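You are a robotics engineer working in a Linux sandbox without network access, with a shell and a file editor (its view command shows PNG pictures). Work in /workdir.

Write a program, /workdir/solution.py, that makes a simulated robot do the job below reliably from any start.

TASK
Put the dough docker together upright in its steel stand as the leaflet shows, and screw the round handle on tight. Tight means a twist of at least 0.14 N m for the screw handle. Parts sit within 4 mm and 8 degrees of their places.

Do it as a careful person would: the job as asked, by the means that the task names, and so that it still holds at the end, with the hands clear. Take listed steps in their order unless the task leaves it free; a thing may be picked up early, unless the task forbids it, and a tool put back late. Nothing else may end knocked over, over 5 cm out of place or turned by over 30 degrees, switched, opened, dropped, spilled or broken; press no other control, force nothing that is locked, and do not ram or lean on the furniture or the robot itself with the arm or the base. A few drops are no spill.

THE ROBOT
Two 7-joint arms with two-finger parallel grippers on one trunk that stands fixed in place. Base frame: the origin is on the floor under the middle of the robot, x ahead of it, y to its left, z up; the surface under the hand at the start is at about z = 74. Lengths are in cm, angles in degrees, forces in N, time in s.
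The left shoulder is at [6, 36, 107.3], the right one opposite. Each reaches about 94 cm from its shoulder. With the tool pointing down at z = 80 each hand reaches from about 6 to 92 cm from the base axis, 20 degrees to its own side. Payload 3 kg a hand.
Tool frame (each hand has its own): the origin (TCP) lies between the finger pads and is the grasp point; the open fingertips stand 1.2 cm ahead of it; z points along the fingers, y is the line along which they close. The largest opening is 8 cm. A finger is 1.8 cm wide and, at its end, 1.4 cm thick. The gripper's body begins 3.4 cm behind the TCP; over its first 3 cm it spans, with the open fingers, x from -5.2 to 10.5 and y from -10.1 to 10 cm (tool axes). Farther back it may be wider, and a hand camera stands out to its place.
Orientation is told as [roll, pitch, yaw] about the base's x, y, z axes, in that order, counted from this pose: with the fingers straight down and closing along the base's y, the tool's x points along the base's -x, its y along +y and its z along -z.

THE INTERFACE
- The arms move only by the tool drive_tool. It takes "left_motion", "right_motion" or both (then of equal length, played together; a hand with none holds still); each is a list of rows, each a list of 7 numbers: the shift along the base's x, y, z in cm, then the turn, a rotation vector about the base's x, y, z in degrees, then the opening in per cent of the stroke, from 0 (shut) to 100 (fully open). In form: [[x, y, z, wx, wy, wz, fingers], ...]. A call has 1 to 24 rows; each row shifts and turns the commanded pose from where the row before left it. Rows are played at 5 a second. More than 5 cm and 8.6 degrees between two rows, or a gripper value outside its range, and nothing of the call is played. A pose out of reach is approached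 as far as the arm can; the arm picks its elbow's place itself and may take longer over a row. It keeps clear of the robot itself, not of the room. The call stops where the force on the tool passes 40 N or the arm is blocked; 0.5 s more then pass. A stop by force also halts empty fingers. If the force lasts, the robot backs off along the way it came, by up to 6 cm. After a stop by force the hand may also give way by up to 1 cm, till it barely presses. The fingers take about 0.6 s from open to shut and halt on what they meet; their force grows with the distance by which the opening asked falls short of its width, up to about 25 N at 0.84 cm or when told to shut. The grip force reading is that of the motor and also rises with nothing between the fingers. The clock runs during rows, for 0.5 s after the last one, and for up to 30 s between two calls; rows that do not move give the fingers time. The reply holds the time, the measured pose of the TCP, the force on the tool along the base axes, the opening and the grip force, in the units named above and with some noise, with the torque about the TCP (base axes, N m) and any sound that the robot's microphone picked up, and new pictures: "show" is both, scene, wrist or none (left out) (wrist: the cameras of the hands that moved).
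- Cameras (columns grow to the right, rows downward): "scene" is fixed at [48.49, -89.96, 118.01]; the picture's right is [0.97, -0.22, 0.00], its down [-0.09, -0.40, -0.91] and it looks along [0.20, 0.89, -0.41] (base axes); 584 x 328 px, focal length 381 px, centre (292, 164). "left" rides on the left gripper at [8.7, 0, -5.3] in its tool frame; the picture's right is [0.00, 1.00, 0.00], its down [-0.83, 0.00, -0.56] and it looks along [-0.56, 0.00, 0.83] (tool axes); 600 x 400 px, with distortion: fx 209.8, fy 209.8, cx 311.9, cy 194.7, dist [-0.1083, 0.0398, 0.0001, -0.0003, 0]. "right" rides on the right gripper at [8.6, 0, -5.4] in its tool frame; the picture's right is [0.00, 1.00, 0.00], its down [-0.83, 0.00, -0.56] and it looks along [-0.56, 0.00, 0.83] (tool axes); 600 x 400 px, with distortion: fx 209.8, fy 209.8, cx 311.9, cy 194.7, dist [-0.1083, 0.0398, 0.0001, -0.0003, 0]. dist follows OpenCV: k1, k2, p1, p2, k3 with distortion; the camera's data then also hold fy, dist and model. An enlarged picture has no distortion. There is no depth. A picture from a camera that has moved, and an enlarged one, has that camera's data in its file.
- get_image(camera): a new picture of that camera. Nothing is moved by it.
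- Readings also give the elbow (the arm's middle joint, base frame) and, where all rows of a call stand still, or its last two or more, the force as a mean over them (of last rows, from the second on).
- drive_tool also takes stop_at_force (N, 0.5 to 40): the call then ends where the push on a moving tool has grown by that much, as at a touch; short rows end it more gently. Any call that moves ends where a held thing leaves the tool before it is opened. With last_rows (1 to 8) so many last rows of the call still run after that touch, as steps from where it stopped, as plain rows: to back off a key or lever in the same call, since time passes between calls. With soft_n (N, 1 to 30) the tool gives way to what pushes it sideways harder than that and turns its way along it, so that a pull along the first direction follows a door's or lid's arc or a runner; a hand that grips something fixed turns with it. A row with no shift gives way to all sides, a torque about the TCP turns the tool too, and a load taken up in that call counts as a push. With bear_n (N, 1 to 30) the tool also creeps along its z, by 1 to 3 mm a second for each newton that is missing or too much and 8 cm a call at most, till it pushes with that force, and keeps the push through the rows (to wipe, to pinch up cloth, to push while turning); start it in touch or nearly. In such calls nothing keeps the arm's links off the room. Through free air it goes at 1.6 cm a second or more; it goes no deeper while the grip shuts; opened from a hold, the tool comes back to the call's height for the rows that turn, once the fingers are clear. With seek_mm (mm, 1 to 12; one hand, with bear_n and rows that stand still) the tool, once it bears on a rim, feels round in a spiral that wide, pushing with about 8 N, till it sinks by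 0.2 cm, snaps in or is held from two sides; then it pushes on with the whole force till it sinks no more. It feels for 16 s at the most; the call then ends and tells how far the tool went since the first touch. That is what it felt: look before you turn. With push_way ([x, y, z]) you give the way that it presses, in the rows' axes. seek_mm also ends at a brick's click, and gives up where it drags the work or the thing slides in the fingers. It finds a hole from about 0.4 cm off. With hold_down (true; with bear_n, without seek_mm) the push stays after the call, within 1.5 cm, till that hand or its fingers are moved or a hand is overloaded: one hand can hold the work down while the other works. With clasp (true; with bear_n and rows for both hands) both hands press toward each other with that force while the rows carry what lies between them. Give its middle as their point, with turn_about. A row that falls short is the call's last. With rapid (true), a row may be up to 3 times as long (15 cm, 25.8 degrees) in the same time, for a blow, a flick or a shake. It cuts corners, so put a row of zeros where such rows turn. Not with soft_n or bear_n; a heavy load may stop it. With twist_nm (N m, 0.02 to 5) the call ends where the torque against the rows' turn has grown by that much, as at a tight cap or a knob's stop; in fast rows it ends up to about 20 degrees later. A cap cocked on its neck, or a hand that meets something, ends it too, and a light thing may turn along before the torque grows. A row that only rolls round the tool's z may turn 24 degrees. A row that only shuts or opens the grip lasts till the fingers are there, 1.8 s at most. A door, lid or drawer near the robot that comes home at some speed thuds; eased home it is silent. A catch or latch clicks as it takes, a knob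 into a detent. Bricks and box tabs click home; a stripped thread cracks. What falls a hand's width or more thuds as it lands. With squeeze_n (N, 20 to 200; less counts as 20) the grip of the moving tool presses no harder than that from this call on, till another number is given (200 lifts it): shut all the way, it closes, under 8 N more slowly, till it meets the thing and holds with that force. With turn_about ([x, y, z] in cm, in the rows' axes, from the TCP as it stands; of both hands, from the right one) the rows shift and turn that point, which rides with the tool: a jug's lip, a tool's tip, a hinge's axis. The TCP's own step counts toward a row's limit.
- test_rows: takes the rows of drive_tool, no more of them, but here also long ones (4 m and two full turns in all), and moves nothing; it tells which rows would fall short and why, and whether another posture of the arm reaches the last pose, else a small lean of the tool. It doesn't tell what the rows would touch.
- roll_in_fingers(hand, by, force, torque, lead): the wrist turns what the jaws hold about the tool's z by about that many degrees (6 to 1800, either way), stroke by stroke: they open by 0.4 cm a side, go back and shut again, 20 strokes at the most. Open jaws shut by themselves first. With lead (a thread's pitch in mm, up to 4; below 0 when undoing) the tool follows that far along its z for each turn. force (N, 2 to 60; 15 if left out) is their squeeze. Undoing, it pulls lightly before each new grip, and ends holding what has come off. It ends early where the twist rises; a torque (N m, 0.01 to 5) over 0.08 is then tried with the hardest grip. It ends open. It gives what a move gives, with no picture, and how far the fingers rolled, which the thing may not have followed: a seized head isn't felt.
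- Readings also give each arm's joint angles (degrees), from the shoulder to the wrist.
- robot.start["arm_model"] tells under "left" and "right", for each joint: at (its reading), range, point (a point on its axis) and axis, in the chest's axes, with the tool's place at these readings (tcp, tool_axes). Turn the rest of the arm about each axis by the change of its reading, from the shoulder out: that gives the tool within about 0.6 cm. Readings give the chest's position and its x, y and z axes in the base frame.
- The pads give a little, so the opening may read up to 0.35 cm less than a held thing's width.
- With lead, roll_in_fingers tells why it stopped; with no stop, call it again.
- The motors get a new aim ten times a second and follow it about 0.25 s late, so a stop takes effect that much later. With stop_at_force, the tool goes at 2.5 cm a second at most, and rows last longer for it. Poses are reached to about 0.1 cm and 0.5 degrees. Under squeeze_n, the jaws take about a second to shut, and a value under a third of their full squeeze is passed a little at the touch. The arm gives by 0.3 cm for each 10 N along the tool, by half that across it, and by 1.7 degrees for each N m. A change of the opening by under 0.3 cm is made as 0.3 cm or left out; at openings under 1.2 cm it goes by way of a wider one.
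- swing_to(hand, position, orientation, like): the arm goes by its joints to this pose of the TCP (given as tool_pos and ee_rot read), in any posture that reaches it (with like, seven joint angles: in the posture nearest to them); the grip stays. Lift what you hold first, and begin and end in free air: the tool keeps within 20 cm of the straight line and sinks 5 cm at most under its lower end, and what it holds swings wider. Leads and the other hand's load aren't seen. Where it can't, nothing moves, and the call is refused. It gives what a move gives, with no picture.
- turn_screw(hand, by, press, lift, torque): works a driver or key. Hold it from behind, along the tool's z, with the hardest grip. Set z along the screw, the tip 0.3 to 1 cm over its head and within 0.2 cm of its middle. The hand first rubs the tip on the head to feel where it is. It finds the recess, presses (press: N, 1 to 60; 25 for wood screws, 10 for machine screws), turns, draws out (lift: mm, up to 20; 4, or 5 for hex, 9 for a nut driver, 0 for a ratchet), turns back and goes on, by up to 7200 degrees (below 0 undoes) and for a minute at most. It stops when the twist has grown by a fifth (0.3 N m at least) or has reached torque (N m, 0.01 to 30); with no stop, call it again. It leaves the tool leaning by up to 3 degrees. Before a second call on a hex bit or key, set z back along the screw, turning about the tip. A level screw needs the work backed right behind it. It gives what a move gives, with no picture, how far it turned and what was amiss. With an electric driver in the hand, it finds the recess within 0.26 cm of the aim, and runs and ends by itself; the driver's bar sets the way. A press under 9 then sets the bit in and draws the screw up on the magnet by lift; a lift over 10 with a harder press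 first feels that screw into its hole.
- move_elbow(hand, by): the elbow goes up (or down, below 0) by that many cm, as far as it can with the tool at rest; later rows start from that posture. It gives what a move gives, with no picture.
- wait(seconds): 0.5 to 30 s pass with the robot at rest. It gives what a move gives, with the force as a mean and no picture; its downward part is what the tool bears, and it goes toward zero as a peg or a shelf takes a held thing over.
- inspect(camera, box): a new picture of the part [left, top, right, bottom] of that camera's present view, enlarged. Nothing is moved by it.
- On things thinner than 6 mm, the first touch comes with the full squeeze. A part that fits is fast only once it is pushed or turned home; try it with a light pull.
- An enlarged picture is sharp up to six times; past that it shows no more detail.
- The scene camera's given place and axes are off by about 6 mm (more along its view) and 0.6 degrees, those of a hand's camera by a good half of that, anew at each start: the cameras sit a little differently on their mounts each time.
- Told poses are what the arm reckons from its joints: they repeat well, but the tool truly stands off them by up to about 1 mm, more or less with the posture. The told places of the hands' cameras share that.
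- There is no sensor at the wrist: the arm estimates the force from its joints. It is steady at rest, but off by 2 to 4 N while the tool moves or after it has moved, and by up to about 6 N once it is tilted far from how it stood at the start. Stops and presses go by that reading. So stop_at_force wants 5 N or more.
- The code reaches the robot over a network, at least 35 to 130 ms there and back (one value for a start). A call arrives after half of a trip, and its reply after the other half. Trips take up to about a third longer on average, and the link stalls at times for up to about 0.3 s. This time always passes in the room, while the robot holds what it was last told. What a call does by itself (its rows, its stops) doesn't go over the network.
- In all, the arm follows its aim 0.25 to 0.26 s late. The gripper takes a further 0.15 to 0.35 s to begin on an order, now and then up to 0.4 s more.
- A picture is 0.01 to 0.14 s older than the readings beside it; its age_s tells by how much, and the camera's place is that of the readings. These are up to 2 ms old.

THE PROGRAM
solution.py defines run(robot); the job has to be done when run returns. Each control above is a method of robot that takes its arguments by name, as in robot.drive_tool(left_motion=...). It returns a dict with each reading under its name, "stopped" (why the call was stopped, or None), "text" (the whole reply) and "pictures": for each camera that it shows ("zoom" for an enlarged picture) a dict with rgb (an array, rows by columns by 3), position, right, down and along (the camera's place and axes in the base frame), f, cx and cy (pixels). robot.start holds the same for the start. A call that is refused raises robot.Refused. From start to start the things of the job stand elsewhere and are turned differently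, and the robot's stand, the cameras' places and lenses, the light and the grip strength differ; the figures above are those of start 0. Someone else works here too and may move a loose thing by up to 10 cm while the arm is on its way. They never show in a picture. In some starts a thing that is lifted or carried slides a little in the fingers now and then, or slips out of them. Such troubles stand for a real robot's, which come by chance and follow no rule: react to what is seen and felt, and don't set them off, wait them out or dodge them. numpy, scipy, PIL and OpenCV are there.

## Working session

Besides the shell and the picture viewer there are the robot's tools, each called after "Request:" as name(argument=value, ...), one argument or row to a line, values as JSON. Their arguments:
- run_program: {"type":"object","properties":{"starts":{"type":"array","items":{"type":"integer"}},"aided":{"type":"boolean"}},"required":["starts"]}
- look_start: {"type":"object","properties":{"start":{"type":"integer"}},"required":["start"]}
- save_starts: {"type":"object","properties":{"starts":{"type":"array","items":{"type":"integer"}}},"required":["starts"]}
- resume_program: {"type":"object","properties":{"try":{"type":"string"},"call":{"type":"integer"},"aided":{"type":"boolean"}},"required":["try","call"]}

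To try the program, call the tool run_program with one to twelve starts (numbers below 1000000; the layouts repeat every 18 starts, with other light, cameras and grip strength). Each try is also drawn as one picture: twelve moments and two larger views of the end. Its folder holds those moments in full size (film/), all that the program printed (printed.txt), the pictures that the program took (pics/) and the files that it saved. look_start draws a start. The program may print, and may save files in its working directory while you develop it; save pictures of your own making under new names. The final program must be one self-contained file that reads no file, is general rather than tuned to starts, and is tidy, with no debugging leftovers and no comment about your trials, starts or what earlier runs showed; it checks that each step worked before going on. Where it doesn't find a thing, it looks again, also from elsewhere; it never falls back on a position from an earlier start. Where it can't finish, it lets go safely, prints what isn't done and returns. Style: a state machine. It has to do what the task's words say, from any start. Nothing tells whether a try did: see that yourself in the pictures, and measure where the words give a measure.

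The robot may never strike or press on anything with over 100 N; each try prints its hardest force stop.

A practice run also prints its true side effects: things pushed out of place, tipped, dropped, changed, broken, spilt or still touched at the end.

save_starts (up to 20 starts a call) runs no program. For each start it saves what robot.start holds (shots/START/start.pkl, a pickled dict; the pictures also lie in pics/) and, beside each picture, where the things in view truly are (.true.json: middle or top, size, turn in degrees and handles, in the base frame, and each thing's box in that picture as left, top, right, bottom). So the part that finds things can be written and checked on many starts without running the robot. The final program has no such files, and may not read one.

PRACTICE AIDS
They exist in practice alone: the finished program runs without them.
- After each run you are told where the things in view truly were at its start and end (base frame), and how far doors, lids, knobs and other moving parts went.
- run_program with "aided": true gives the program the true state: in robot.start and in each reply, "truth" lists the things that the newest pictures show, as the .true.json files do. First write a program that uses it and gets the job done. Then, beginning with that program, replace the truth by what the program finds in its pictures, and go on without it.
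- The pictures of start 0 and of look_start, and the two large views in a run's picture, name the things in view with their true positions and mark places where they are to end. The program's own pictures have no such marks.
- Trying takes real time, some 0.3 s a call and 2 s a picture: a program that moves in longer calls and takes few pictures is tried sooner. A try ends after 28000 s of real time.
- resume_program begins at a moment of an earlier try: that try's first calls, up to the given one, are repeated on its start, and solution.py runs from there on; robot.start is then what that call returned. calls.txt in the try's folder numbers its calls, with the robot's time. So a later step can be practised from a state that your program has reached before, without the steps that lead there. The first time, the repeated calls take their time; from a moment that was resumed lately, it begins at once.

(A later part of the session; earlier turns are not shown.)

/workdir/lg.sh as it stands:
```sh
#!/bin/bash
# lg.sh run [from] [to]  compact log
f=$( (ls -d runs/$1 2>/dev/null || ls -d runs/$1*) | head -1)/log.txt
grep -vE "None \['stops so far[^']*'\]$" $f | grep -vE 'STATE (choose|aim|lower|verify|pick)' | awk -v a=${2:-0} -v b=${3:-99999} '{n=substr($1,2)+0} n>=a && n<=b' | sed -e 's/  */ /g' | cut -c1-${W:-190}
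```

```bash
cd /workdir && cat dev/p1_vision.py; cat dev/harness.py dev/s_handle.py build.py
```

```text
# ---------------------------------------------------------------- pictures

WOOD = np.array([0.26, -0.41])  # log(R/G), log(B/G) of the table top in a neutral picture


def soft(value, width):
    return np.clip(0.5 + value / (2 * width), 0, 1)


class View:
    """An undistorted picture and the frame of its camera."""

    def __init__(self, picture, tone=(*WOOD, 4.85)):
        rgb = np.ascontiguousarray(picture["rgb"])
        self.f, self.centre = picture["f"], np.array([picture["cx"], picture["cy"]])
        if picture.get("dist") is not None:
            lens = np.array([[self.f, 0, self.centre[0]], [0, self.f, self.centre[1]], [0, 0, 1]])
            rgb = cv2.undistort(rgb, lens, np.array(picture["dist"], float))
        axes = np.c_[picture["right"], picture["down"], picture["along"]]
        self.camera = frame(picture["position"], Rotation.from_matrix(axes).as_matrix())
        self.size = np.array(rgb.shape[1::-1])
        self.logs = np.log(cv2.GaussianBlur(rgb.astype(np.float32), (0, 0), 1.0 if self.f > 400 else 0.7) + 6)
        self.tone = tone  # the wood's two colour ratios and its log brightness in this camera
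        self.hidden = np.zeros(rgb.shape[:2], np.uint8)
        self.maps = {}

    def seen_from(self, f):
        """The same view, with its camera told in frame f."""
        other = object.__new__(View)
        other.__dict__.update(self.__dict__, camera=inverse(f) @ self.camera)
        return other

    def local(self, points):
        return (points - self.camera[:3, 3]) @ self.camera[:3, :3]

    def project(self, points):
        p = self.local(points)
        return p[..., :2] / np.maximum(p[..., 2:], 0.3) * self.f + self.centre

    def inside(self, pixels, margin=2):
        return np.all((pixels >= margin) & (pixels <= self.size - 1 - margin), axis=-1)

    def read(self, image, pixels):
        pixels = np.asarray(pixels, np.float32)
        flat = pixels.ndim == 2
        values = cv2.remap(image, pixels[None] if flat else pixels, None, cv2.INTER_LINEAR,
                           borderMode=cv2.BORDER_REPLICATE)
        return values[0] if flat else values

    def paint(self, bodies, mask=None):
        """Mask of convex bodies, each given by its points."""
        mask = np.zeros_like(self.hidden) if mask is None else mask
        for body in bodies:
            hull = cv2.convexHull(np.clip(self.project(body), -2e4, 2e4).astype(np.float32))
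            cv2.fillConvexPoly(mask, np.round(hull * 8).astype(np.int32), 1, shift=3)
        return mask

    def colour(self, name):
        """How well each pixel shows the named colour, from 0 to 1."""
        if name not in self.maps:
            red = self.logs[..., 0] - self.logs[..., 1] + WOOD[0] - self.tone[0]
            blue = self.logs[..., 2] - self.logs[..., 1] + WOOD[1] - self.tone[1]
            light = self.logs.mean(2) - self.tone[2]
            grey = np.minimum.reduce([soft(blue - 0.6 * red + 0.38, 0.1), soft(red + 0.2, 0.1),
                                      soft(0.13 - blue, 0.08), soft(0.3 - red, 0.08)])
            self.maps[name] = {
                "red": lambda: soft(red + 0.5 * blue - 0.33, 0.2),
                "blue": lambda: soft(blue - 0.4 * red - 0.22, 0.2),
                "green": lambda: np.minimum(soft(-0.15 - red, 0.15), soft(-0.1 - blue, 0.1)),
                "wood": lambda: np.minimum.reduce([soft(red - 0.1, 0.08), soft(0.55 - red, 0.1),
                                                   soft(-0.25 - blue, 0.08), soft(light + 0.8, 0.2)]),
                "grey": lambda: grey,
                "pale": lambda: np.minimum(grey, soft(light + 0.6, 0.2)),
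                "black": lambda: np.minimum(grey, soft(-0.4 - light, 0.2)),
                "rough": lambda: soft(cv2.morphologyEx(light, cv2.MORPH_GRADIENT, np.ones((5, 5))) - 0.2, 0.1),
                "dark": lambda: soft(-0.75 - light, 0.6),
                "any": lambda: np.zeros_like(light),
            }[name]().astype(np.float32)
        return self.maps[name]

    def layers(self, name):
        """The three log colours and the named colour's map, as one image."""
        if (name, "layers") not in self.maps:
            self.maps[name, "layers"] = np.dstack([self.logs, self.colour(name)])
        return self.maps[name, "layers"]


class Shape:
    """A thing's edges: the outline of its convex bodies, and lines on its faces.

    The plain bodies lack its colour. A line is given as its points, the normals of the face that it
    lies on, and whether the colour ends there.
    """

    def __init__(self, colour, bodies=(), lines=(), plain=()):
        self.colour, self.lines = colour, list(lines)
        self.bodies = list(bodies) + list(plain)
        self.coloured = [True] * len(bodies) + [False] * len(plain)

    def edges(self, place, view, count=160):
        """Points along the edges in view, their outward normals, and whether the colour ends there."""
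        pieces = []
        for body, coloured in zip(self.bodies, self.coloured):
            hull = cv2.convexHull(view.project(carry(place, body)).astype(np.float32), returnPoints=False).ravel()
            pieces.append((body[hull], body[np.roll(hull, -1)], np.tile((coloured, True), (len(hull), 1))))
        eye = carry(inverse(place), view.camera[:3, 3])
        for line, face, coloured in self.lines:
            k = np.flatnonzero((unit(eye - line) * face).sum(1)[:-1] > 0.12)
            pieces.append((line[k], line[k + 1], np.tile((coloured, False), (len(k), 1))))
        starts, ends, flags = (np.vstack(column) for column in zip(*pieces))
        if not len(starts):
            return starts, starts[:, :2], flags[:, 0]
        a, b = view.project(carry(place, starts)), view.project(carry(place, ends))
        lengths = np.minimum(np.linalg.norm(b - a, axis=1), 900)
        run = np.cumsum(lengths)
        marks = np.arange(1.0, run[-1], np.clip(run[-1] / count, 2, 12))
        k = np.searchsorted(run, marks)
        points = ends[k] - ((run[k] - marks) / lengths[k])[:, None] * (ends - starts)[k]
        normals = unit(b - a)[k, ::-1] * [1, -1]
        pixels = view.project(carry(place, points))
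        keep = view.inside(pixels)
        if keep.any():
            keep &= view.read(view.hidden, pixels) == 0
            if len(self.bodies) > 1:
                whole = view.paint([carry(place, body) for body in self.bodies])
                keep &= ~flags[k, 1] | (view.read(whole, np.round(pixels + 2.2 * normals)) == 0)
        return points[keep], normals[keep], flags[k, 0][keep]


def edge_strength(view, colour, pixels, normals, coloured, reach):
    """Offsets along each normal and how much an edge shows there, from 0 to 1."""
    step = max(1.0, reach / 16)
    offsets = np.arange(-reach - step, reach + step + 0.01, step)
    profile = view.read(view.layers(colour), pixels[:, None] + offsets[:, None] * normals[:, None])
    change = profile[:, 2:] - profile[:, :-2]
    contrast = np.linalg.norm(change[..., :3], axis=2)
    contrast = contrast / (contrast + 0.14)
    if colour == "any":
        return offsets[1:-1], contrast
    ending = np.clip(-change[..., 3], 0, None)
    share = (coloured * (0.55 - 0.4 * profile[:, -1, 3]))[:, None]
    return offsets[1:-1], (1 - share) * contrast + share * ending / (ending + 0.1)


def find_edges(view, colour, pixels, normals, coloured, reach):
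    """For each pixel: how far along its normal the likeliest edge lies, and its strength."""
    offsets, strength = edge_strength(view, colour, pixels, normals, coloured, reach)
    rows = np.arange(len(pixels))
    peaks = np.zeros_like(strength)
    peaks[:, 1:-1] = strength[:, 1:-1] * (strength[:, 1:-1] >= np.maximum(strength[:, :-2], strength[:, 2:]))
    best = np.clip(np.argmax(peaks * (1 - 0.45 * (offsets / reach) ** 2), axis=1), 1, len(offsets) - 2)
    left, top, right = (strength[rows, best + i] for i in (-1, 0, 1))
    between = np.clip(0.5 * (left - right) / np.minimum(left - 2 * top + right, -1e-6), -0.5, 0.5)
    return offsets[best] + between * (offsets[1] - offsets[0]), peaks[rows, best]


def best_shift(view, shape, place, reach):
    """The shift in the picture, up to reach pixels, that lays the shape best on edges."""
    points, normals, coloured = shape.edges(place, view)
    if len(points) < 10:
        return np.zeros(2)
    span = int(reach * 1.42) + 2
    offsets, strength = edge_strength(view, shape.colour, view.project(carry(place, points)), normals, coloured, span)
    line = np.arange(-reach, reach + 0.01, max(1.0, reach / 30))
    shifts = np.stack(np.meshgrid(line, line), -1).reshape(-1, 2)
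    column = (shifts @ normals.T - offsets[0]) / (offsets[1] - offsets[0])
    votes = view.read(strength.astype(np.float32) ** 2,
                      np.dstack([column, np.broadcast_to(np.arange(len(points)), column.shape)])).mean(1)
    return shifts[np.argmax(votes * (1 - 0.1 * (shifts ** 2).sum(1) / reach ** 2))]


def fit(sights, guess, spread, reaches=(16, 10, 6, 4, 3), search=0.0, slack=1.0):
    """Lay a thing on its edges in several views; gives its frame and the share of edge that is met.

    sights: (view, shape) pairs. spread: how far the guess may be off, as three shifts and three
    turns. search: how far to look for it first. slack: scales how far the views may disagree.
    """
    place = guess.copy()
    ranges = np.array([np.linalg.norm(view.local(place[:3, 3])) for view, _ in sights])
    scales = np.array([view.f for view, _ in sights]) / ranges
    shifts = np.array([best_shift(view, shape, place, min(search * scale, 110)) if search else np.zeros(2)
                       for (view, shape), scale in zip(sights, scales)])
    loose = np.repeat(slack * scales * (0.005 + 0.0025 * ranges), 2)
    prior = 1 / np.r_[spread, loose] ** 2
    met = [0.0]
    for reach in reaches:
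        normal, gradient, met = np.diag(prior), np.zeros(len(prior)), []
        off = np.r_[place[:3, 3] - guess[:3, 3], turn_vector(place[:3, :3] @ guess[:3, :3].T), shifts.ravel()]
        for i, (view, shape) in enumerate(sights):
            points, normals, coloured = shape.edges(place, view)
            if len(points) < 10:
                met.append(0.0)
                continue
            points = carry(place, points)
            pixels = view.project(points) + shifts[i]
            miss, strength = find_edges(view, shape.colour, pixels, normals, coloured, reach)
            local = view.local(points)
            pull = np.c_[normals, -(normals * local[:, :2]).sum(1) / local[:, 2]] * (view.f / local[:, 2:])
            pull = pull @ view.camera[:3, :3].T
            rows = np.zeros((len(points), len(prior)))
            rows[:, :3] = pull
            rows[:, 3:6] = np.radians(np.cross(points - place[:3, 3], pull))
            rows[:, 6 + 2 * i:8 + 2 * i] = normals
            trust = np.clip(strength / 0.3 - 1, 0, 1)
            weight = trust / (1 + (miss / (0.4 * reach)) ** 2) * 60 / len(points)
            normal += rows.T @ (rows * weight[:, None])
            gradient += rows.T @ (weight * miss)
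            met.append(np.mean(trust * np.exp(-0.5 * (miss / 1.5) ** 2)))
        step = np.linalg.solve(normal, gradient - prior * off)
        place = frame(place[:3, 3] + step[:3], turn(step[3:6]) @ place[:3, :3])
        shifts = shifts + step[6:].reshape(-1, 2)
    discord = np.max(np.abs(shifts.ravel()) / loose)
    return place, 0.5 * (np.mean(met) + np.min(met)) / (1 + (discord / 6) ** 4)




# ================= development harness (never in the final file) =================
import pickle as _pk, time as _tm, os as _os, copy as _cp, traceback as _tb
np.set_printoptions(precision=2, suppress=True, linewidth=200)
_REC = []; _FITS = []; _STATE = {'n': 0, 'time': 0, 'pics': 0}
def say(*a):
    with open('log.txt', 'a') as f: print(f"[{_STATE['n']} t{_STATE['time']:.0f}]", *a, file=f)
class _Proxy:
    def __init__(s, r): s._r = r; s.start = r.start; s.Refused = r.Refused
    def __getattr__(s, name):
        def call(**kw):
            try: r = getattr(s._r, name)(**kw)
            except s._r.Refused as e:
                say('   REFUSED', name, e); _REC.append((name, kw, e)); _STATE['n'] += 1; raise
            _STATE['n'] += 1; _STATE['time'] = r.get('time', _STATE['time']); _REC.append((name, kw, r))
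            if r.get('pictures'): _STATE['pics'] += 1
            if r.get('pictures'): r = dict(r); _REC[-1] = (name, kw, r)
            ex = [l for l in r['text'].split('\n') if l and not l.startswith(('left_', 'right_', 'chest', 'time')) and 'joints allow' not in l and 'stops so far' not in l]
            if name not in ('inspect', 'get_image'):
                h = kw.get('hand') or ('left' if 'left_motion' in kw else 'right')
                opt = {k: v for k, v in kw.items() if not k.endswith('motion')}
                if ex or r['stopped'] or set(opt) - {'stop_at_force'}:
                    say('   ', name, h, opt, 'pos', r.get(h + '_tool_pos'), r.get(h + '_ee_rot'), 'F', r.get(h + '_force'), 'T', r.get(h + '_ft_torque'), 'gap', r.get(h + '_finger_gap'), '|', r['stopped'], ex)
            return r
        return call
def _desc(f): return f"{f[:3,3]} axis {f[:3,2]} tilt {angle(f[:3,2],Z):.1f} yaw {heading(f[:,0]):.1f}"
_fp = fit_part
def fit_part(shape, views, guesses, *a, **k):
    t = _tm.time(); r = _fp(shape, views, guesses, *a, **k); kind = next((q for q in _KINDS if q.shape is shape), AXLE)
    if _FITS and _FITS[-1][1] == [v.idx for v in views] and abs(_FITS[-1][3] - r[1]) < .015: return r
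    _FITS.append((kind.name, [v.idx for v in views], r[0], r[1]))
    say(f'  fit#{len(_FITS)-1}', kind.name, [v.idx for v in views], _desc(r[0]), f'score {r[1]:.2f} ({_tm.time()-t:.1f}s)'); return r
_look = Arm.look
_VIEWS = {}
def _look2(s, *a, **k):
    v = _look(s, *a, **k); v.idx = len(_REC) - 1; _VIEWS[v.idx] = dict(camera=v.camera, tool=v.tool, tone=v.tone, hidden=np.packbits(v.hidden), side=s.side, gap=s.gap); return v
Arm.look = _look2
_cal = Arm.calibrate
def _cal2(s):
    r = _cal(s); say('  calib', s.side, s.correction[:3, 3], turn_vector(s.correction[:3, :3]), f'score {r:.2f}'); return r
Arm.calibrate = _cal2
_fit = fit; _LAST = []
def fit(sights, *a, **k):
    r = _fit(sights, *a, **k); _LAST.append((sights, r)); del _LAST[:-12]; return r
_mih = Job.measure_in_hand
def _mih2(s, arm):
    b = arm.held.place; del _LAST[:]
    try: return _mih(s, arm)
    finally:
        sc = [r[1] for _, r in _LAST]; v = _LAST[0][0][0][0]; p = arm.held.place
        _FITS.append((arm.held.kind.name, [v.idx], v.tool @ p, max(sc), v.tool @ b))
        say(f'  inhand#{len(_FITS)-1}', arm.held.kind.name, [v.idx], p[:3, 3], 'moved', p[:3, 3] - b[:3, 3], turn_vector(p[:3, :3] @ b[:3, :3].T), 'scores', np.array(sc)[[0, 2, 4, 6][:len(sc) // 2 + 1]], 'gap', arm.gap)
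Job.measure_in_hand = _mih2
_fm = Scene.find_mouth
def _fm2(s, views):
    del _LAST[:]
    try: return _fm(s, views)
    finally:
        if _LAST:
            p, sc = max((r for _, r in _LAST), key=lambda r: r[1]); _FITS.append(('tip' if s.built else 'socket', [v.idx for v in views], p, sc))
            say(f'  mouth#{len(_FITS)-1}', [v.idx for v in views], _desc(p), f'score {sc:.2f}')
Scene.find_mouth = _fm2
_up = Scene.update
def _up2(s, views):
    try: _up(s, views)
    finally:
        say('  views', [v.idx for v in views], 'tones', np.array([a.tone for a in s.arms]).ravel())
        say('  fixtures', '; '.join(f"{t.kind.name} {t.place[:2,3]} {heading(t.place[:,1])-90:.1f} {getattr(t,'score',0):.2f}" for t in s.fixtures))
        say('  loose', '; '.join(f"{t.kind.name} {t.middle[:2]}" for t in s.loose))
Scene.update = _up2
_pp = Scene.plan_pick
def _pp2(s, part, *a):
    t = _tm.time(); r = _pp(s, part, *a)
    say('  plan', part.kind.name, r.arm and f'{r.arm.side} {r.pose} held {r.held[:3, 3]} tau {angle(-Z, r.held[:3, 2]):.0f} gap {r.gap:.1f} cost {r.cost:.1f}', f'without {[o.kind.name for w in a for o in w]} ({_tm.time()-t:.1f}s)'); return r
Scene.plan_pick = _pp2
def _snapshot(job):
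    memo = {id(job.robot): None}
    for a in job.arms: memo[id(a.readings)] = None; memo[id(a.lens)] = {k: (v if k != 'rgb' else np.zeros((400, 600, 0))) for k, v in a.lens.items()}
    things = job.scene.loose + ([job.part] if job.part else [])
    for t in things:
        for v in t.views: v.maps = {}
    job = _cp.copy(job); job.grasp = job.stroke = None; job.retry = job.retry.__func__
    for k in _KINDS: memo[id(k)] = k.name
    j = _cp.deepcopy(job, memo)
    def plain(o):
        if isinstance(o, (Job, Arm, Scene, Thing, View)):
            if id(o) not in seen:
                seen[id(o)] = d = {'__c': type(o).__name__}; d.update({k: plain(v) for k, v in o.__dict__.items()})
                if 'logs' in d: d['logs'] = d['logs'].astype(np.float16)
            return seen[id(o)]
        if isinstance(o, Grasp): return None
        if isinstance(o, (list, tuple)): return type(o)(plain(v) for v in o)
        if callable(o): return o.__name__
        return o
    seen = {}
    return plain(j)
_KINDS = [GUIDE, SPACER, PIN_WHEEL, HANDLE, AXLE, STAND, LEAFLET, AXLE_BOARD, PIN_BOARD]
def _restore(d, robot, readings):
    seen = {}
    def make(o):
        if isinstance(o, dict) and '__c' in o:
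            if id(o) not in seen:
                seen[id(o)] = x = object.__new__(globals()[o['__c']]); x.__dict__.update({k: make(v) for k, v in o.items() if k != '__c'})
                if isinstance(x, Thing): x.kind = next(k for k in _KINDS if k.name == x.kind)
                if isinstance(x, View): x.logs = x.logs.astype(np.float32)
                if isinstance(x, (Arm, Job)): x.robot = robot
                if isinstance(x, Arm): x.readings = dict(readings)
            return seen[id(o)]
        if isinstance(o, (list, tuple)): return type(o)(make(v) for v in o)
        return o
    j = make(d); j.retry = getattr(j, j.retry); return j
def _wrap_state(name):
    f = getattr(Job, name)
    def g(s):
        say('STATE', name, len(s.scene.built))
        if name in ('choose', 'aim', 'screw', 'recover', 'set_down') and SAVE:
            _pk.dump((name, _snapshot(s), {k: v for k, v in s.arms[0].readings.items() if k != 'pictures'}), open(f"ck_{_STATE['n']:04d}.pkl", 'wb'))
        if STOP_AT and STOP_AT(s, name): return None
        try: return f(s)
        except Setback as e: say('SETBACK', e); raise
    g.__name__ = name; setattr(Job, name, g)
for _n in 'calibrate survey measure choose push pick aim lower verify set_down screw tighten inspect recover give_up finish'.split():
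    if hasattr(Job, _n): _wrap_state(_n)
DROP = None  # function(job, kind, rng) -> None | ('rows', n) | ('disc', r)
_D = {'held': None, 'plan': None, 'job': None, 'rng': None}
_call = Arm.call
def _call2(s, control, **kw):
    job = _D['job']
    if DROP and job and control == 'drive_tool' and s.held is not None and 'bear_n' not in kw:
        if _D['held'] is not s.held: _D.update(held=s.held, plan=DROP(job, s.held.kind, _D['rng']), rows=0)
        key = f'{s.side}_motion'; rows = kw[key]; plan = _D['plan']
        if plan:
            at = carry(s.tool, s.held.place[:3, 3]) + np.cumsum(np.array(rows)[:, :3], 0)
            r = apart(at, job.scene.stand.middle)
            hit = np.flatnonzero(_D['rows'] + np.arange(len(rows)) >= plan[1]) if plan[0] == 'rows' else np.flatnonzero((r < 9) & (at[:, 2] > 94))
            _D['rows'] += len(rows)
            if len(hit):
                k = hit[0]; wide = min(100, (s.held.kind.width + 0.8) * 12.5)
                if plan[0] == 'rows':
                    _call(s, control, **{key: (rows[:k] + [row[:6] + [wide] for row in (rows[k:] + [[0] * 7] * 3)[:3]])[:24]})
                else:
                    _call(s, control, **{key: rows[:k + 1]})
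                    here = carry(s.tool, s.held.place[:3, 3]); mid = job.scene.stand.middle
                    to = mid + unit((here - mid) * [1, 1, 0]) * plan[1] - here
                    _call(s, control, **{key: [[to[0] / 3, to[1] / 3, 0, 0, 0, 0, 0]] * 3})
                    _call(s, control, **{key: [[0] * 6 + [wide]] * 3})
                say('DROPPED', s.held.kind.name, plan, s.pose); _D['plan'] = None
                reply = _call(s, control, **{key: [[0] * 7]}); reply['stopped'] = s.readings['stopped'] = 'dropped'
                return reply
    return _call(s, control, **kw)
Arm.call = _call2
SAVE = True; STOP_AT = None; RESUME = None; SCRIPT = None
def run(robot):
    proxy = _Proxy(robot)
    try:
        if RESUME:
            name, d, _ = _pk.load(open(RESUME, 'rb')); _STATE['n'] = int(RESUME[-8:-4]); job = _restore(d, proxy, robot.start)
            (SCRIPT or (lambda j: j.run(getattr(j, name))))(job)
        else:
            job = Job(proxy); _D.update(job=job, rng=np.random.default_rng(int(abs(robot.start['left_tool_pos'][0] * 1e3 + robot.start['right_tool_pos'][1] * 1e5)))); (SCRIPT or (lambda j: j.run(j.calibrate)))(job)
    except Exception:
        say(_tb.format_exc()); print(_tb.format_exc()[-700:])
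    finally:
        _pk.dump(dict(start=robot.start, rec=[(n, k, r if isinstance(r, dict) else str(r)) for n, k, r in _REC], fits=_FITS, views=_VIEWS), open('rec.pkl', 'wb'))
def _skip(job, name):
    s = job.scene
    if name == 'choose' and len(s.built) == 1:
        for k in ORDER[1:10]: s.built.append(Thing(k, s.seat(k)))
    return False
STOP_AT = _skip
Scene.lacking = (lambda f: lambda s, kind, found: f(s, kind, found) if kind in (AXLE, HANDLE) else ORDER.count(kind) - sum(p.kind is kind for p in found))(Scene.lacking)
import sys,os
src=''.join(open(f'/workdir/dev/{n}').read() for n in sorted(os.listdir('/workdir/dev')) if n[0]=='p' and n[1].isdigit() and n.endswith('.py'))
if sys.argv[1:2]!=['final']:
    src+=open('/workdir/dev/harness.py').read()+'\n'.join(open(a).read() if os.path.exists(a) else a for a in sys.argv[1:])+'\n'
compile(src,'s','exec'); open('/workdir/solution.py','w').write(src); print(src.count('\n'),'lines')
```

```bash
cd /workdir && ls runs | tail -14; W=230 ./lg.sh 022_start54 | awk 'NR>30' | cut -c1-230 | head -120
```

```text
021_start58
021_start59
021_start60
021_start61
021_start62
021_start63
021_start64
021_start65
022_start54
022_start55
022_start57
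022_start58
022_start66
022_start69
[93 t108] move_elbow right {'hand': 'right', 'by': 30} pos [61.98, 1.21, 99.09] [0.4, 0.2, 15.0] F [0.1, -2.3, -1.1] T [0.27, 0.1, -0.12] gap 0.98 | None ['right hand out of reach, approached as far as the arm can: row 1']
[95 t108] inhand#16 axle [94] [ 0.18 0.03 -2.64] moved [0.19 0.02 0.06] [ 0.02 -1.02 -2.55] scores [0.84 0.84 0.04 0.15] gap 0.98
[95 t108] mouth#17 [90, 93] [69.63 -8.38 73.92] axis [0. 0. 1.] tilt 0.0 yaw 0.1 score 0.72
[97 t110] move_elbow right {'hand': 'right', 'by': 30} pos [69.69, -8.39, 98.49] [0.4, 1.1, 12.6] F [0.6, -3.8, -1.4] T [0.3, 0.15, -0.09] gap 0.98 | None ['right hand out of reach, approached as far as the arm can: row 1']
[102 t116] drive_tool right {'stop_at_force': 7} pos [69.74, -8.33, 91.97] [0.1, 1.2, 12.5] F [-1.0, 0.1, 2.0] T [-0.11, -0.01, 0.06] gap 0.98 | stopped in row 3 (right hand): the force on the tool changed by as much as was asked;
[106 t121] move_elbow right {'hand': 'right', 'by': 30} pos [65.14, -1.21, 98.98] [0.0, 0.2, 23.3] F [1.5, 0.0, 1.6] T [0.02, 0.19, -0.01] gap 7.99 | None ['right hand out of reach, approached as far as the arm can: row 1']
[109 t123] fit#18 axle [106, 108] [69.46 -8.42 94.65] axis [-0. -0. 1.] tilt 0.3 yaw -0.0 score 0.72 (0.1s)
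[109 t123] plan handle left [ 61.31 -15.89 76.31 -15.26 10.49 -208.76] held [1.66 0. 1.43] tau 80 gap 3.2 cost 11.3 without [] (2.1s)
[113 t135] fit#19 handle [77, 80, 112] [ 63.06 -16.49 75.24] axis [-0.9 0.44 -0.01] tilt 90.8 yaw 44.6 score 0.70 (0.1s)
[120 t143] STATE set_down 10
[123 t150] inhand#20 handle [122] [1.61 0. 1.48] moved [-0.01 -0. 0.04] [-0.08 -0.37 0.83] scores [0.59 0.59 0.53 0.26] gap 2.29
[128 t155] STATE measure 10
[130 t160] swing_to left {'hand': 'left', 'position': [42.0, 36.01, 102.0], 'orientation': [0, 0, 0], 'like': [0, -30, 0, 156, 0, 54, 0]} pos [41.96, 35.98, 102.01] [0.0, -0.2, -0.1] F [-0.6, 0.2, 0.9] T [-0.02, -0.04, 0.07] gap 4
[132 t163] move_elbow right {'hand': 'right', 'by': 30} pos [47.76, -13.78, 98.9] [-0.1, 0.0, 36.4] F [-0.4, -2.7, -0.3] T [0.32, 0.09, -0.15] gap 7.99 | None ['right hand out of reach, approached as far as the arm can: row 1']
[135 t166] move_elbow right {'hand': 'right', 'by': 30} pos [44.27, 17.23, 98.93] [-0.1, 0.0, 36.4] F [-0.3, -2.9, 1.4] T [0.33, 0.15, -0.18] gap 7.99 | None ['right hand out of reach, approached as far as the arm can: row 1']
[136 t166] fit#21 handle [132, 135] [51.96 -1.93 75.17] axis [ 0.5 -0.86 -0.01] tilt 90.7 yaw -160.7 score 0.59 (0.9s)
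[136 t166] fit#22 handle [132, 135] [51.95 -1.93 75.18] axis [ 0.5 -0.86 -0.01] tilt 90.7 yaw 38.7 score 0.61 (0.1s)
[136 t166] fit#23 handle [132, 135] [51.96 -1.9 75.24] axis [ 0.5 -0.87 -0.02] tilt 90.9 yaw 37.1 score 0.59 (0.0s)
[136 t166] plan handle left [ 51.21 -0.61 75.76 -0. 30.88 -59.97] held [-1.56 0. -0.32] tau 60 gap 4.2 cost 3.2 without [] (3.1s)
[139 t178] move_elbow left {'hand': 'left', 'by': 30} pos [51.2, -0.59, 79.95] [-0.1, 30.9, -59.9] F [-0.9, 0.0, 0.6] T [-0.17, -0.04, -0.07] gap 4.09 | None ['left hand out of reach, approached as far as the arm can: row 1']
[140 t178] fit#24 handle [132, 135, 139] [51.91 -2. 75.26] axis [ 0.5 -0.87 -0.01] tilt 90.6 yaw 44.0 score 0.59 (0.1s)
[148 t190] move_elbow left {'hand': 'left', 'by': 30} pos [61.42, -6.99, 105.12] [0.4, -59.9, -96.6] F [-2.2, 0.9, -2.0] T [-0.09, 0.07, 0.16] gap 2.32 | None ['left hand out of reach, approached as far as the arm can: row 1']
[151 t192] move_elbow left {'hand': 'left', 'by': 30} pos [74.0, -6.16, 105.1] [0.4, -59.9, -96.6] F [-0.3, 1.1, -2.1] T [-0.17, 0.08, 0.04] gap 2.32 | None ['left hand out of reach, approached as far as the arm can: row 1']
[153 t192] inhand#25 handle [152] [-1.58 -0.03 -0.29] moved [-0. -0.03 -0.03] [ 0.12 -1.04 0.02] scores [0.86 0.86 0.52 0.43] gap 2.32
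[153 t192] mouth#26 [148, 151] [69.44 -8.63 94.66] axis [-0. 0. 1.] tilt 0.3 yaw -0.0 score 0.47
[155 t195] move_elbow left {'hand': 'left', 'by': 30} pos [69.51, -8.16, 99.15] [0.0, -58.7, -96.2] F [0.1, 2.7, -2.3] T [-0.1, 0.08, 0.0] gap 2.32 | None ['left hand out of reach, approached as far as the arm can: row 1']
[160 t200] drive_tool left {'stop_at_force': 7} pos [69.54, -8.07, 96.64] [0.9, -58.9, -97.3] F [-0.5, -0.1, -1.3] T [-0.09, 0.11, 0.15] gap 2.32 | stopped in row 1 (left hand): the force on the tool changed by as much as was aske
[161 t217] drive_tool left {'bear_n': 5, 'seek_mm': 3, 'push_way': [0, 0, -1]} pos [69.79, -8.08, 96.62] [0.5, -58.8, -97.9] F [-1.0, 1.1, 4.9] T [0.0, 0.14, 0.13] gap 2.32 | None ['the left tool went since the first touch: [0.26,
[162 t218] drive_tool left {'stop_at_force': 7} pos [69.78, -8.12, 96.63] [0.7, -58.6, -97.3] F [-1.1, 1.3, 0.8] T [0.01, 0.04, 0.2] gap 2.32 | stopped in row 1 (left hand): the force on the tool changed by as much as was asked; t
[163 t235] drive_tool left {'bear_n': 5, 'seek_mm': 3, 'push_way': [0, 0, -1]} pos [70.1, -8.24, 96.62] [0.5, -58.9, -98.2] F [-1.7, 1.6, 3.3] T [-0.26, 0.1, 0.12] gap 2.32 | None ['the left tool went since the first touch: [0.27,
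[164 t236] drive_tool left {'stop_at_force': 7} pos [70.08, -8.27, 96.62] [0.0, -58.6, -96.9] F [0.0, 0.8, -0.4] T [-0.11, 0.07, 0.01] gap 2.32 | stopped in row 1 (left hand): the force on the tool changed by as much as was asked;
[165 t253] drive_tool left {'bear_n': 5, 'seek_mm': 3, 'push_way': [0, 0, -1]} pos [70.19, -8.2, 96.62] [0.0, -58.9, -96.2] F [-1.0, 1.1, 2.4] T [-0.2, 0.01, 0.08] gap 2.32 | None ['the left tool went since the first touch: [0.21,
[165 t253] SETBACK the handle caught 0.0 cm down its way
[165 t253] STATE recover 10
[168 t257] move_elbow left {'hand': 'left', 'by': 30} pos [74.03, -6.45, 104.85] [0.0, -58.6, -96.1] F [-0.3, 1.4, -1.4] T [-0.07, 0.04, 0.03] gap 2.32 | None ['left hand out of reach, approached as far as the arm can: row 1']
[171 t259] move_elbow left {'hand': 'left', 'by': 30} pos [61.55, -7.21, 104.82] [0.0, -58.6, -96.2] F [0.4, -0.1, -1.7] T [0.08, 0.04, 0.08] gap 2.32 | None ['left hand out of reach, approached as far as the arm can: row 1']
[173 t259] inhand#27 handle [172] [-1.6 -0.06 -0.29] moved [-0.02 -0.03 -0. ] [-0.12 0.61 -0.14] scores [0.85 0.86 0.55 0.56] gap 2.32
[173 t259] mouth#28 [168, 171] [69.47 -8.65 94.65] axis [-0.01 -0. 1. ] tilt 0.3 yaw 0.1 score 0.47
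[175 t261] move_elbow left {'hand': 'left', 'by': 30} pos [69.65, -8.1, 99.04] [0.3, -59.1, -96.7] F [-0.9, 1.3, -1.2] T [-0.09, 0.07, 0.12] gap 2.32 | None ['left hand out of reach, approached as far as the arm can: row 1']
[179 t265] drive_tool left {'stop_at_force': 7} pos [69.59, -8.1, 96.61] [0.0, -59.6, -96.5] F [0.3, 0.6, 0.2] T [0.02, -0.06, 0.04] gap 2.32 | stopped in row 1 (left hand): the force on the tool changed by as much as was asked; t
[180 t282] drive_tool left {'bear_n': 5, 'seek_mm': 3, 'push_way': [0, 0, -1]} pos [69.92, -8.14, 96.62] [1.0, -59.8, -98.4] F [-1.3, 1.6, 4.3] T [-0.09, 0.09, 0.15] gap 2.32 | None ['the left tool went since the first touch: [0.3
[181 t284] drive_tool left {'stop_at_force': 7} pos [69.9, -8.23, 96.62] [0.7, -59.8, -97.6] F [-1.2, 1.2, 0.4] T [0.02, 0.08, 0.18] gap 2.32 | stopped in row 1 (left hand): the force on the tool changed by as much as was asked; t
[182 t300] drive_tool left {'bear_n': 5, 'seek_mm': 3, 'push_way': [0, 0, -1]} pos [70.1, -8.24, 96.62] [0.3, -59.6, -97.4] F [-1.1, 2.4, 2.6] T [-0.18, 0.17, 0.1] gap 2.32 | None ['the left tool went since the first touch: [0.21,
[183 t302] drive_tool left {'stop_at_force': 7} pos [70.12, -8.26, 96.61] [0.6, -59.8, -97.4] F [-0.5, 1.3, -1.3] T [-0.08, 0.06, 0.05] gap 2.32 | stopped in row 1 (left hand): the force on the tool changed by as much as was asked
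[184 t318] drive_tool left {'bear_n': 5, 'seek_mm': 3, 'push_way': [0, 0, -1]} pos [70.19, -8.18, 96.59] [0.7, -59.8, -97.6] F [-0.6, 1.8, 3.4] T [-0.1, 0.13, 0.17] gap 2.32 | None ['the left tool went since the first touch: [0.17
[184 t318] SETBACK the handle caught 0.0 cm down its way
[184 t318] STATE recover 10
[185 t320] STATE survey 10
[187 t325] move_elbow left {'hand': 'left', 'by': 30} pos [36.02, 47.97, 101.97] [0.1, 0.2, -0.1] F [1.5, 0.5, -1.4] T [-0.11, 0.22, -0.06] gap 2.32 | None ['left hand out of reach, approached as far as the arm can: row 1']
[190 t328] move_elbow left {'hand': 'left', 'by': 30} pos [58.03, 54.04, 101.94] [0.1, 0.2, -0.1] F [-0.1, 0.0, -1.1] T [-0.08, -0.03, -0.01] gap 2.32 | None ['left hand out of reach, approached as far as the arm can: row 1']
[199 t337] swing_to left {'hand': 'left', 'position': [42.0, 36.01, 102.0], 'orientation': [0, 0, 0], 'like': [0, -30, 0, 156, 0, 54, 0]} pos [42.0, 36.02, 102.02] [-0.1, 0.1, 0.0] F [-0.8, 0.1, 0.2] T [-0.01, -0.05, 0.03] gap 2.3
[201 t340] move_elbow right {'hand': 'right', 'by': 30} pos [35.93, -47.91, 101.9] [0.0, 0.1, -0.2] F [2.0, 0.9, 3.3] T [-0.07, 0.39, -0.01] gap 7.99 | None ['right hand out of reach, approached as far as the arm can: row 1']
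[204 t342] move_elbow right {'hand': 'right', 'by': 30} pos [57.97, -53.91, 101.95] [0.0, 0.1, -0.2] F [0.9, -0.8, 0.4] T [0.18, 0.14, -0.12] gap 7.99 | None ['right hand out of reach, approached as far as the arm can: row 1']
[211 t349] views [187, 190, 192, 194, 196, 201, 204, 206, 208, 210] tones [ 0.26 -0.44 4.88 0.27 -0.4 4.95]
[211 t349] fixtures stand [69.63 -8.38] 0.1 0.74; leaflet [85.89 -8.32] 1.4 0.91; axle board [ 69.5 -32.21] -1.7 0.77; pin wheel board [68.86 15.54] 0.0 0.74; axle [69.47 -8.65] 0.1 0.00; guide wheel [69.5 -8.39] 0.1 0.00; pin whe
[211 t349] loose guide wheel [ 57.45 -31.8 ]; guide wheel [ 48.65 -40.52]; pin wheel [68.94 12.92]; pin wheel [68.56 22.2 ]; pin wheel [78.49 15. ]; pin wheel [53.21 22.53]; spacer [ 77.97 -31.12]; spacer [ 77.31 -39.7 ]; spacer [
[211 t349] STATE measure 10
[213 t354] swing_to right {'hand': 'right', 'position': [42.0, -35.99, 102.0], 'orientation': [0, 0, 0], 'like': [0, -30, 0, 156, 0, 54, 0]} pos [42.01, -36.02, 102.0] [0.0, 0.1, -0.2] F [0.9, -1.4, 0.1] T [0.23, 0.2, 0.05] gap 7.
[215 t359] move_elbow left {'hand': 'left', 'by': 30} pos [61.51, -7.13, 104.97] [0.2, -59.5, -96.4] F [0.0, 1.1, -1.8] T [-0.03, 0.14, 0.03] gap 2.32 | None ['left hand out of reach, approached as far as the arm can: row 1']
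[218 t362] move_elbow left {'hand': 'left', 'by': 30} pos [74.12, -6.38, 104.97] [0.2, -59.4, -96.4] F [-0.8, 1.5, -1.7] T [-0.22, 0.09, -0.01] gap 2.32 | None ['left hand out of reach, approached as far as the arm can: row 1']
[220 t362] inhand#29 handle [219] [-1.47 -0.05 0.11] moved [0.13 0.01 0.4 ] [-0.17 5.28 0.01] scores [0.49 0.86 0.41 0.58] gap 2.32
[220 t362] mouth#30 [215, 218] [69.51 -8.7 94.64] axis [-0. -0. 1.] tilt 0.2 yaw 0.1 score 0.48
[222 t364] move_elbow left {'hand': 'left', 'by': 30} pos [69.9, -8.04, 99.3] [0.1, -64.8, -111.7] F [0.3, 0.9, -1.0] T [0.07, 0.15, 0.04] gap 2.32 | None ['left hand out of reach, approached as far as the arm can: row 1']
[227 t368] drive_tool left {'stop_at_force': 7} pos [69.87, -8.17, 97.23] [0.1, -64.5, -112.0] F [-0.2, 0.2, -1.4] T [-0.07, 0.14, -0.04] gap 2.32 | stopped in row 1 (left hand): the force on the tool changed by as much as was ask
[228 t386] drive_tool left {'bear_n': 5, 'seek_mm': 3, 'push_way': [0, 0, -1]} pos [70.08, -8.19, 97.23] [-0.2, -64.6, -112.6] F [-0.2, 2.6, 2.9] T [-0.08, 0.15, -0.03] gap 2.32 | None ['the left tool went since the first touch: [
[229 t387] drive_tool left {'stop_at_force': 7} pos [70.17, -8.27, 97.24] [0.1, -64.9, -112.4] F [0.5, 1.7, 0.3] T [-0.04, 0.22, 0.03] gap 2.32 | stopped in row 1 (left hand): the force on the tool changed by as much as was asked;
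[230 t404] drive_tool left {'bear_n': 5, 'seek_mm': 3, 'push_way': [0, 0, -1]} pos [70.43, -8.27, 97.23] [0.4, -64.8, -112.7] F [0.0, 1.2, 2.8] T [-0.03, 0.19, 0.11] gap 2.32 | None ['the left tool went since the first touch: [0.2
[231 t405] drive_tool left {'stop_at_force': 7} pos [70.44, -8.3, 97.23] [0.1, -64.7, -112.2] F [1.4, 2.5, 0.3] T [0.0, 0.19, -0.06] gap 2.32 | stopped in row 1 (left hand): the force on the tool changed by as much as was asked; t
[232 t422] drive_tool left {'bear_n': 5, 'seek_mm': 3, 'push_way': [0, 0, -1]} pos [70.66, -8.22, 97.2] [0.0, -64.7, -112.3] F [0.2, 0.1, 2.9] T [-0.01, 0.24, -0.06] gap 2.32 | None ['the left tool went since the first touch: [0.2
[232 t422] SETBACK the handle caught -0.3 cm down its way
[232 t422] STATE recover 10
[233 t423] STATE set_down 10
[235 t427] inhand#31 handle [234] [-1.51 -0.02 0.28] moved [-0.04 0.03 0.17] [-0.05 1.35 -0.2 ] scores [0.42 0.42 0.45 0.38] gap 2.32
[238 t431] drive_tool left {'stop_at_force': 6} pos [51.43, -0.92, 76.1] [-0.3, 24.2, -60.3] F [-0.8, 1.6, 0.9] T [-0.32, -0.08, 0.0] gap 2.32 | stopped in row 1 (left hand): the force on the tool changed by as much as was asked; 
[240 t433] STATE measure 10
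[242 t438] swing_to left {'hand': 'left', 'position': [42.0, 36.01, 102.0], 'orientation': [0, 0, 0], 'like': [0, -30, 0, 156, 0, 54, 0]} pos [42.01, 36.07, 101.94] [0.1, -0.1, 0.2] F [-0.2, 2.0, -0.1] T [-0.29, -0.06, 0.11] gap 4
[244 t441] move_elbow right {'hand': 'right', 'by': 30} pos [47.83, -13.78, 98.99] [0.0, 0.1, 36.1] F [0.4, -2.1, -0.1] T [0.27, 0.1, -0.11] gap 7.99 | None ['right hand out of reach, approached as far as the arm can: row 1']
[247 t444] move_elbow right {'hand': 'right', 'by': 30} pos [44.32, 17.23, 98.99] [0.1, 0.1, 36.1] F [0.8, -3.1, 1.7] T [0.33, 0.26, -0.09] gap 7.99 | None ['right hand out of reach, approached as far as the arm can: row 1']
[248 t444] fit#32 handle [244, 247] [51.96 -1.36 75.19] axis [ 0.5 -0.87 -0.01] tilt 90.7 yaw 41.4 score 0.60 (1.0s)
[248 t444] fit#33 handle [244, 247] [51.95 -1.36 75.2 ] axis [ 0.5 -0.87 -0.01] tilt 90.7 yaw -157.4 score 0.62 (1.2s)
[248 t444] fit#34 handle [244, 247] [51.96 -1.36 75.19] axis [ 0.5 -0.87 -0.01] tilt 90.7 yaw -152.5 score 0.60 (0.1s)
[248 t444] fit#35 handle [244, 247] [51.96 -1.34 75.25] axis [ 0.5 -0.87 -0.01] tilt 90.8 yaw 147.3 score 0.59 (0.0s)
[248 t444] plan handle left [ 51.96 -1.34 75.95 -0. 40.82 -60.24] held [-0.46 0. 0.53] tau 50 gap 4.2 cost 3.9 without [] (2.9s)
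[251 t456] move_elbow left {'hand': 'left', 'by': 30} pos [52.04, -1.28, 80.17] [0.0, 40.9, -59.9] F [0.2, 1.3, -0.4] T [-0.23, 0.09, -0.07] gap 4.1 | None ['left hand out of reach, approached as far as the arm can: row 1']
[252 t456] fit#36 handle [244, 247, 251] [51.9 -1.45 75.25] axis [ 0.5 -0.87 -0.02] tilt 90.9 yaw 38.6 score 0.61 (0.1s)
[259 t468] move_elbow left {'hand': 'left', 'by': 30} pos [64.0, -11.96, 103.29] [-0.1, -49.9, -89.2] F [0.1, 1.4, -1.7] T [-0.12, 0.19, 0.04] gap 2.29 | None ['left hand out of reach, approached as far as the arm can: row 1']
[263 t469] inhand#37 handle [262] [-0.54 -0.06 0.65] moved [ 0.01 -0.07 0.09] [ 0. -1.15 -0.34] scores [0.78 0.79 0.79 0.38] gap 2.29
[263 t469] mouth#38 [259, 261] [69.44 -8.61 94.62] axis [-0.01 -0. 1. ] tilt 0.4 yaw 0.1 score 0.51
[269 t475] drive_tool left {'stop_at_force': 7} pos [69.5, -7.83, 97.54] [0.0, -48.9, -89.7] F [0.1, 1.4, -1.5] T [-0.27, 0.03, -0.01] gap 2.29 | stopped in row 1 (left hand): the force on the tool changed by as much as was asked;
[271 t478] STATE screw 10
[273 t485] drive_tool left {} pos [66.79, -6.46, 105.97] [0.1, 0.1, 91.5] F [-0.1, 1.0, 0.1] T [-0.07, 0.11, -0.04] gap 7.96 | None ['left hand out of reach, approached as far as the arm can: row 2 (row 2: joint 7 at its end (1 is
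[274 t486] drive_tool left {} pos [66.74, -6.52, 105.98] [0.1, 0.1, 91.5] F [-0.1, 1.8, 0.0] T [-0.14, 0.05, -0.04] gap 7.96 | None ['left hand out of reach, approached as far as the arm can: row 1 (row 1: joint 7 at its end (1 is
[275 t487] drive_tool left {} pos [66.74, -6.52, 105.99] [0.1, 0.1, 91.5] F [-0.1, 2.0, -0.1] T [-0.12, 0.05, -0.03] gap 7.96 | None ['left hand out of reach, approached as far as the arm can: row 1 (row 1: joint 7 at its end (1 i
[276 t488] drive_tool left {} pos [66.74, -6.52, 105.98] [0.1, 0.1, 91.5] F [-0.1, 1.9, 0.0] T [-0.12, 0.06, -0.04] gap 7.96 | None ['left hand out of reach, approached as far as the arm can: row 1 (row 1: joint 7 at its end (1 is
[276 t488] SETBACK the left arm fell short of its pose
[276 t488] STATE recover 10
[279 t497] move_elbow left {'hand': 'left', 'by': 30} pos [73.12, -1.32, 104.27] [0.1, -0.1, -35.0] F [-0.6, -0.3, 0.1] T [-0.04, 0.03, -0.07] gap 7.96 | None ['left hand out of reach, approached as far as the arm can: row 1']
[282 t500] move_elbow left {'hand': 'left', 'by': 30} pos [63.58, -14.79, 104.22] [0.1, -0.1, -35.0] F [0.7, 1.8, -0.2] T [-0.19, 0.16, -0.07] gap 7.96 | None ['left hand out of reach, approached as far as the arm can: row 1']
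[283 t500] fit#39 handle [279, 282] [69.5 -8.46 97.59] axis [-0.01 0. 1. ] tilt 0.6 yaw 3.8 score 0.69 (0.1s)
[283 t500] SETBACK the handle is not screwed home
[283 t500] STATE recover 10
[283 t500] STATE screw 10
[285 t507] drive_tool left {} pos [68.08, -9.9, 104.15] [0.1, 0.2, 96.3] F [0.7, -0.4, -1.2] T [0.03, 0.12, -0.01] gap 7.96 | None ['left hand out of reach, approached as far as the arm can: row 5 (row 5: joint 7 at its end (1 is 
[286 t508] drive_tool left {} pos [68.05, -9.8, 104.19] [0.0, 0.2, 95.8] F [0.6, 0.9, -0.8] T [-0.16, 0.03, 0.04] gap 7.96 | None ['left hand out of reach, approached as far as the arm can: row 1 (row 1: joint 7 at its end (1 is a
[287 t509] drive_tool left {} pos [67.94, -9.8, 104.21] [-0.1, 0.2, 95.8] F [0.2, 0.6, -0.2] T [-0.08, -0.01, 0.01] gap 7.96 | None ['left hand out of reach, approached as far as the arm can: row 1 (row 1: joint 7 at its end (1 is
[288 t509] drive_tool left {} pos [67.94, -9.81, 104.2] [0.0, 0.2, 95.3] F [0.3, 0.5, -0.7] T [-0.08, 0.05, 0.01] gap 7.96 | None ['left hand out of reach, approached as far as the arm can: row 1 (row 1: joint 7 at its end (1 is a
[288 t509] SETBACK the left arm fell short of its pose
[288 t509] STATE recover 10
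[291 t519] move_elbow left {'hand': 'left', 'by': 30} pos [63.71, -14.8, 104.18] [-0.3, 0.2, -35.2] F [0.1, 1.4, -0.8] T [-0.19, -0.11, 0.01] gap 7.96 | None ['left hand out of reach, approached as far as the arm can: row 1']
[294 t521] move_elbow left {'hand': 'left', 'by': 30} pos [73.16, -1.28, 104.2] [-0.2, 0.2, -35.2] F [0.4, -0.5, 1.1] T [0.12, 0.03, 0.03] gap 7.96 | None ['left hand out of reach, approached as far as the arm can: row 1']
[295 t521] fit#40 handle [291, 294] [69.5 -8.47 97.6 ] axis [-0.01 0. 1. ] tilt 0.6 yaw 2.7 score 0.67 (0.1s)
[295 t521] SETBACK the handle is not screwed home
[295 t521] STATE recover 10
[295 t521] STATE screw 10
[297 t529] drive_tool left {} pos [70.13, -7.16, 104.21] [-0.3, 0.0, 99.9] F [0.0, 1.5, -0.1] T [-0.12, -0.07, 0.06] gap 7.96 | None ['left hand out of reach, approached as far as the arm can: row 5 (row 5: joint 7 at its end (1 i
[298 t530] drive_tool left {} pos [70.12, -7.19, 104.22] [-0.2, 0.0, 98.9] F [0.9, 0.5, 1.0] T [-0.12, 0.1, 0.01] gap 7.96 | None ['left hand out of reach, approached as far as the arm can: row 1 (row 1: joint 7 at its end (1 is a
[299 t531] drive_tool left {} pos [70.01, -7.14, 104.18] [-0.3, 0.0, 98.4] F [1.4, 1.1, -0.2] T [-0.21, 0.15, -0.01] gap 7.96 | None ['left hand out of reach, approached as far as the arm can: row 1 (row 1: joint 7 at its end (1 i
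[300 t531] drive_tool left {} pos [69.92, -7.13, 104.21] [-0.3, 0.0, 97.9] F [0.2, 0.5, -0.3] T [-0.13, -0.05, -0.04] gap 7.96 | None ['left hand out of reach, approached as far as the arm can: row 1 (row 1: joint 7 at its end (1 
[300 t531] SETBACK the left arm fell short of its pose
[300 t531] STATE recover 10
```

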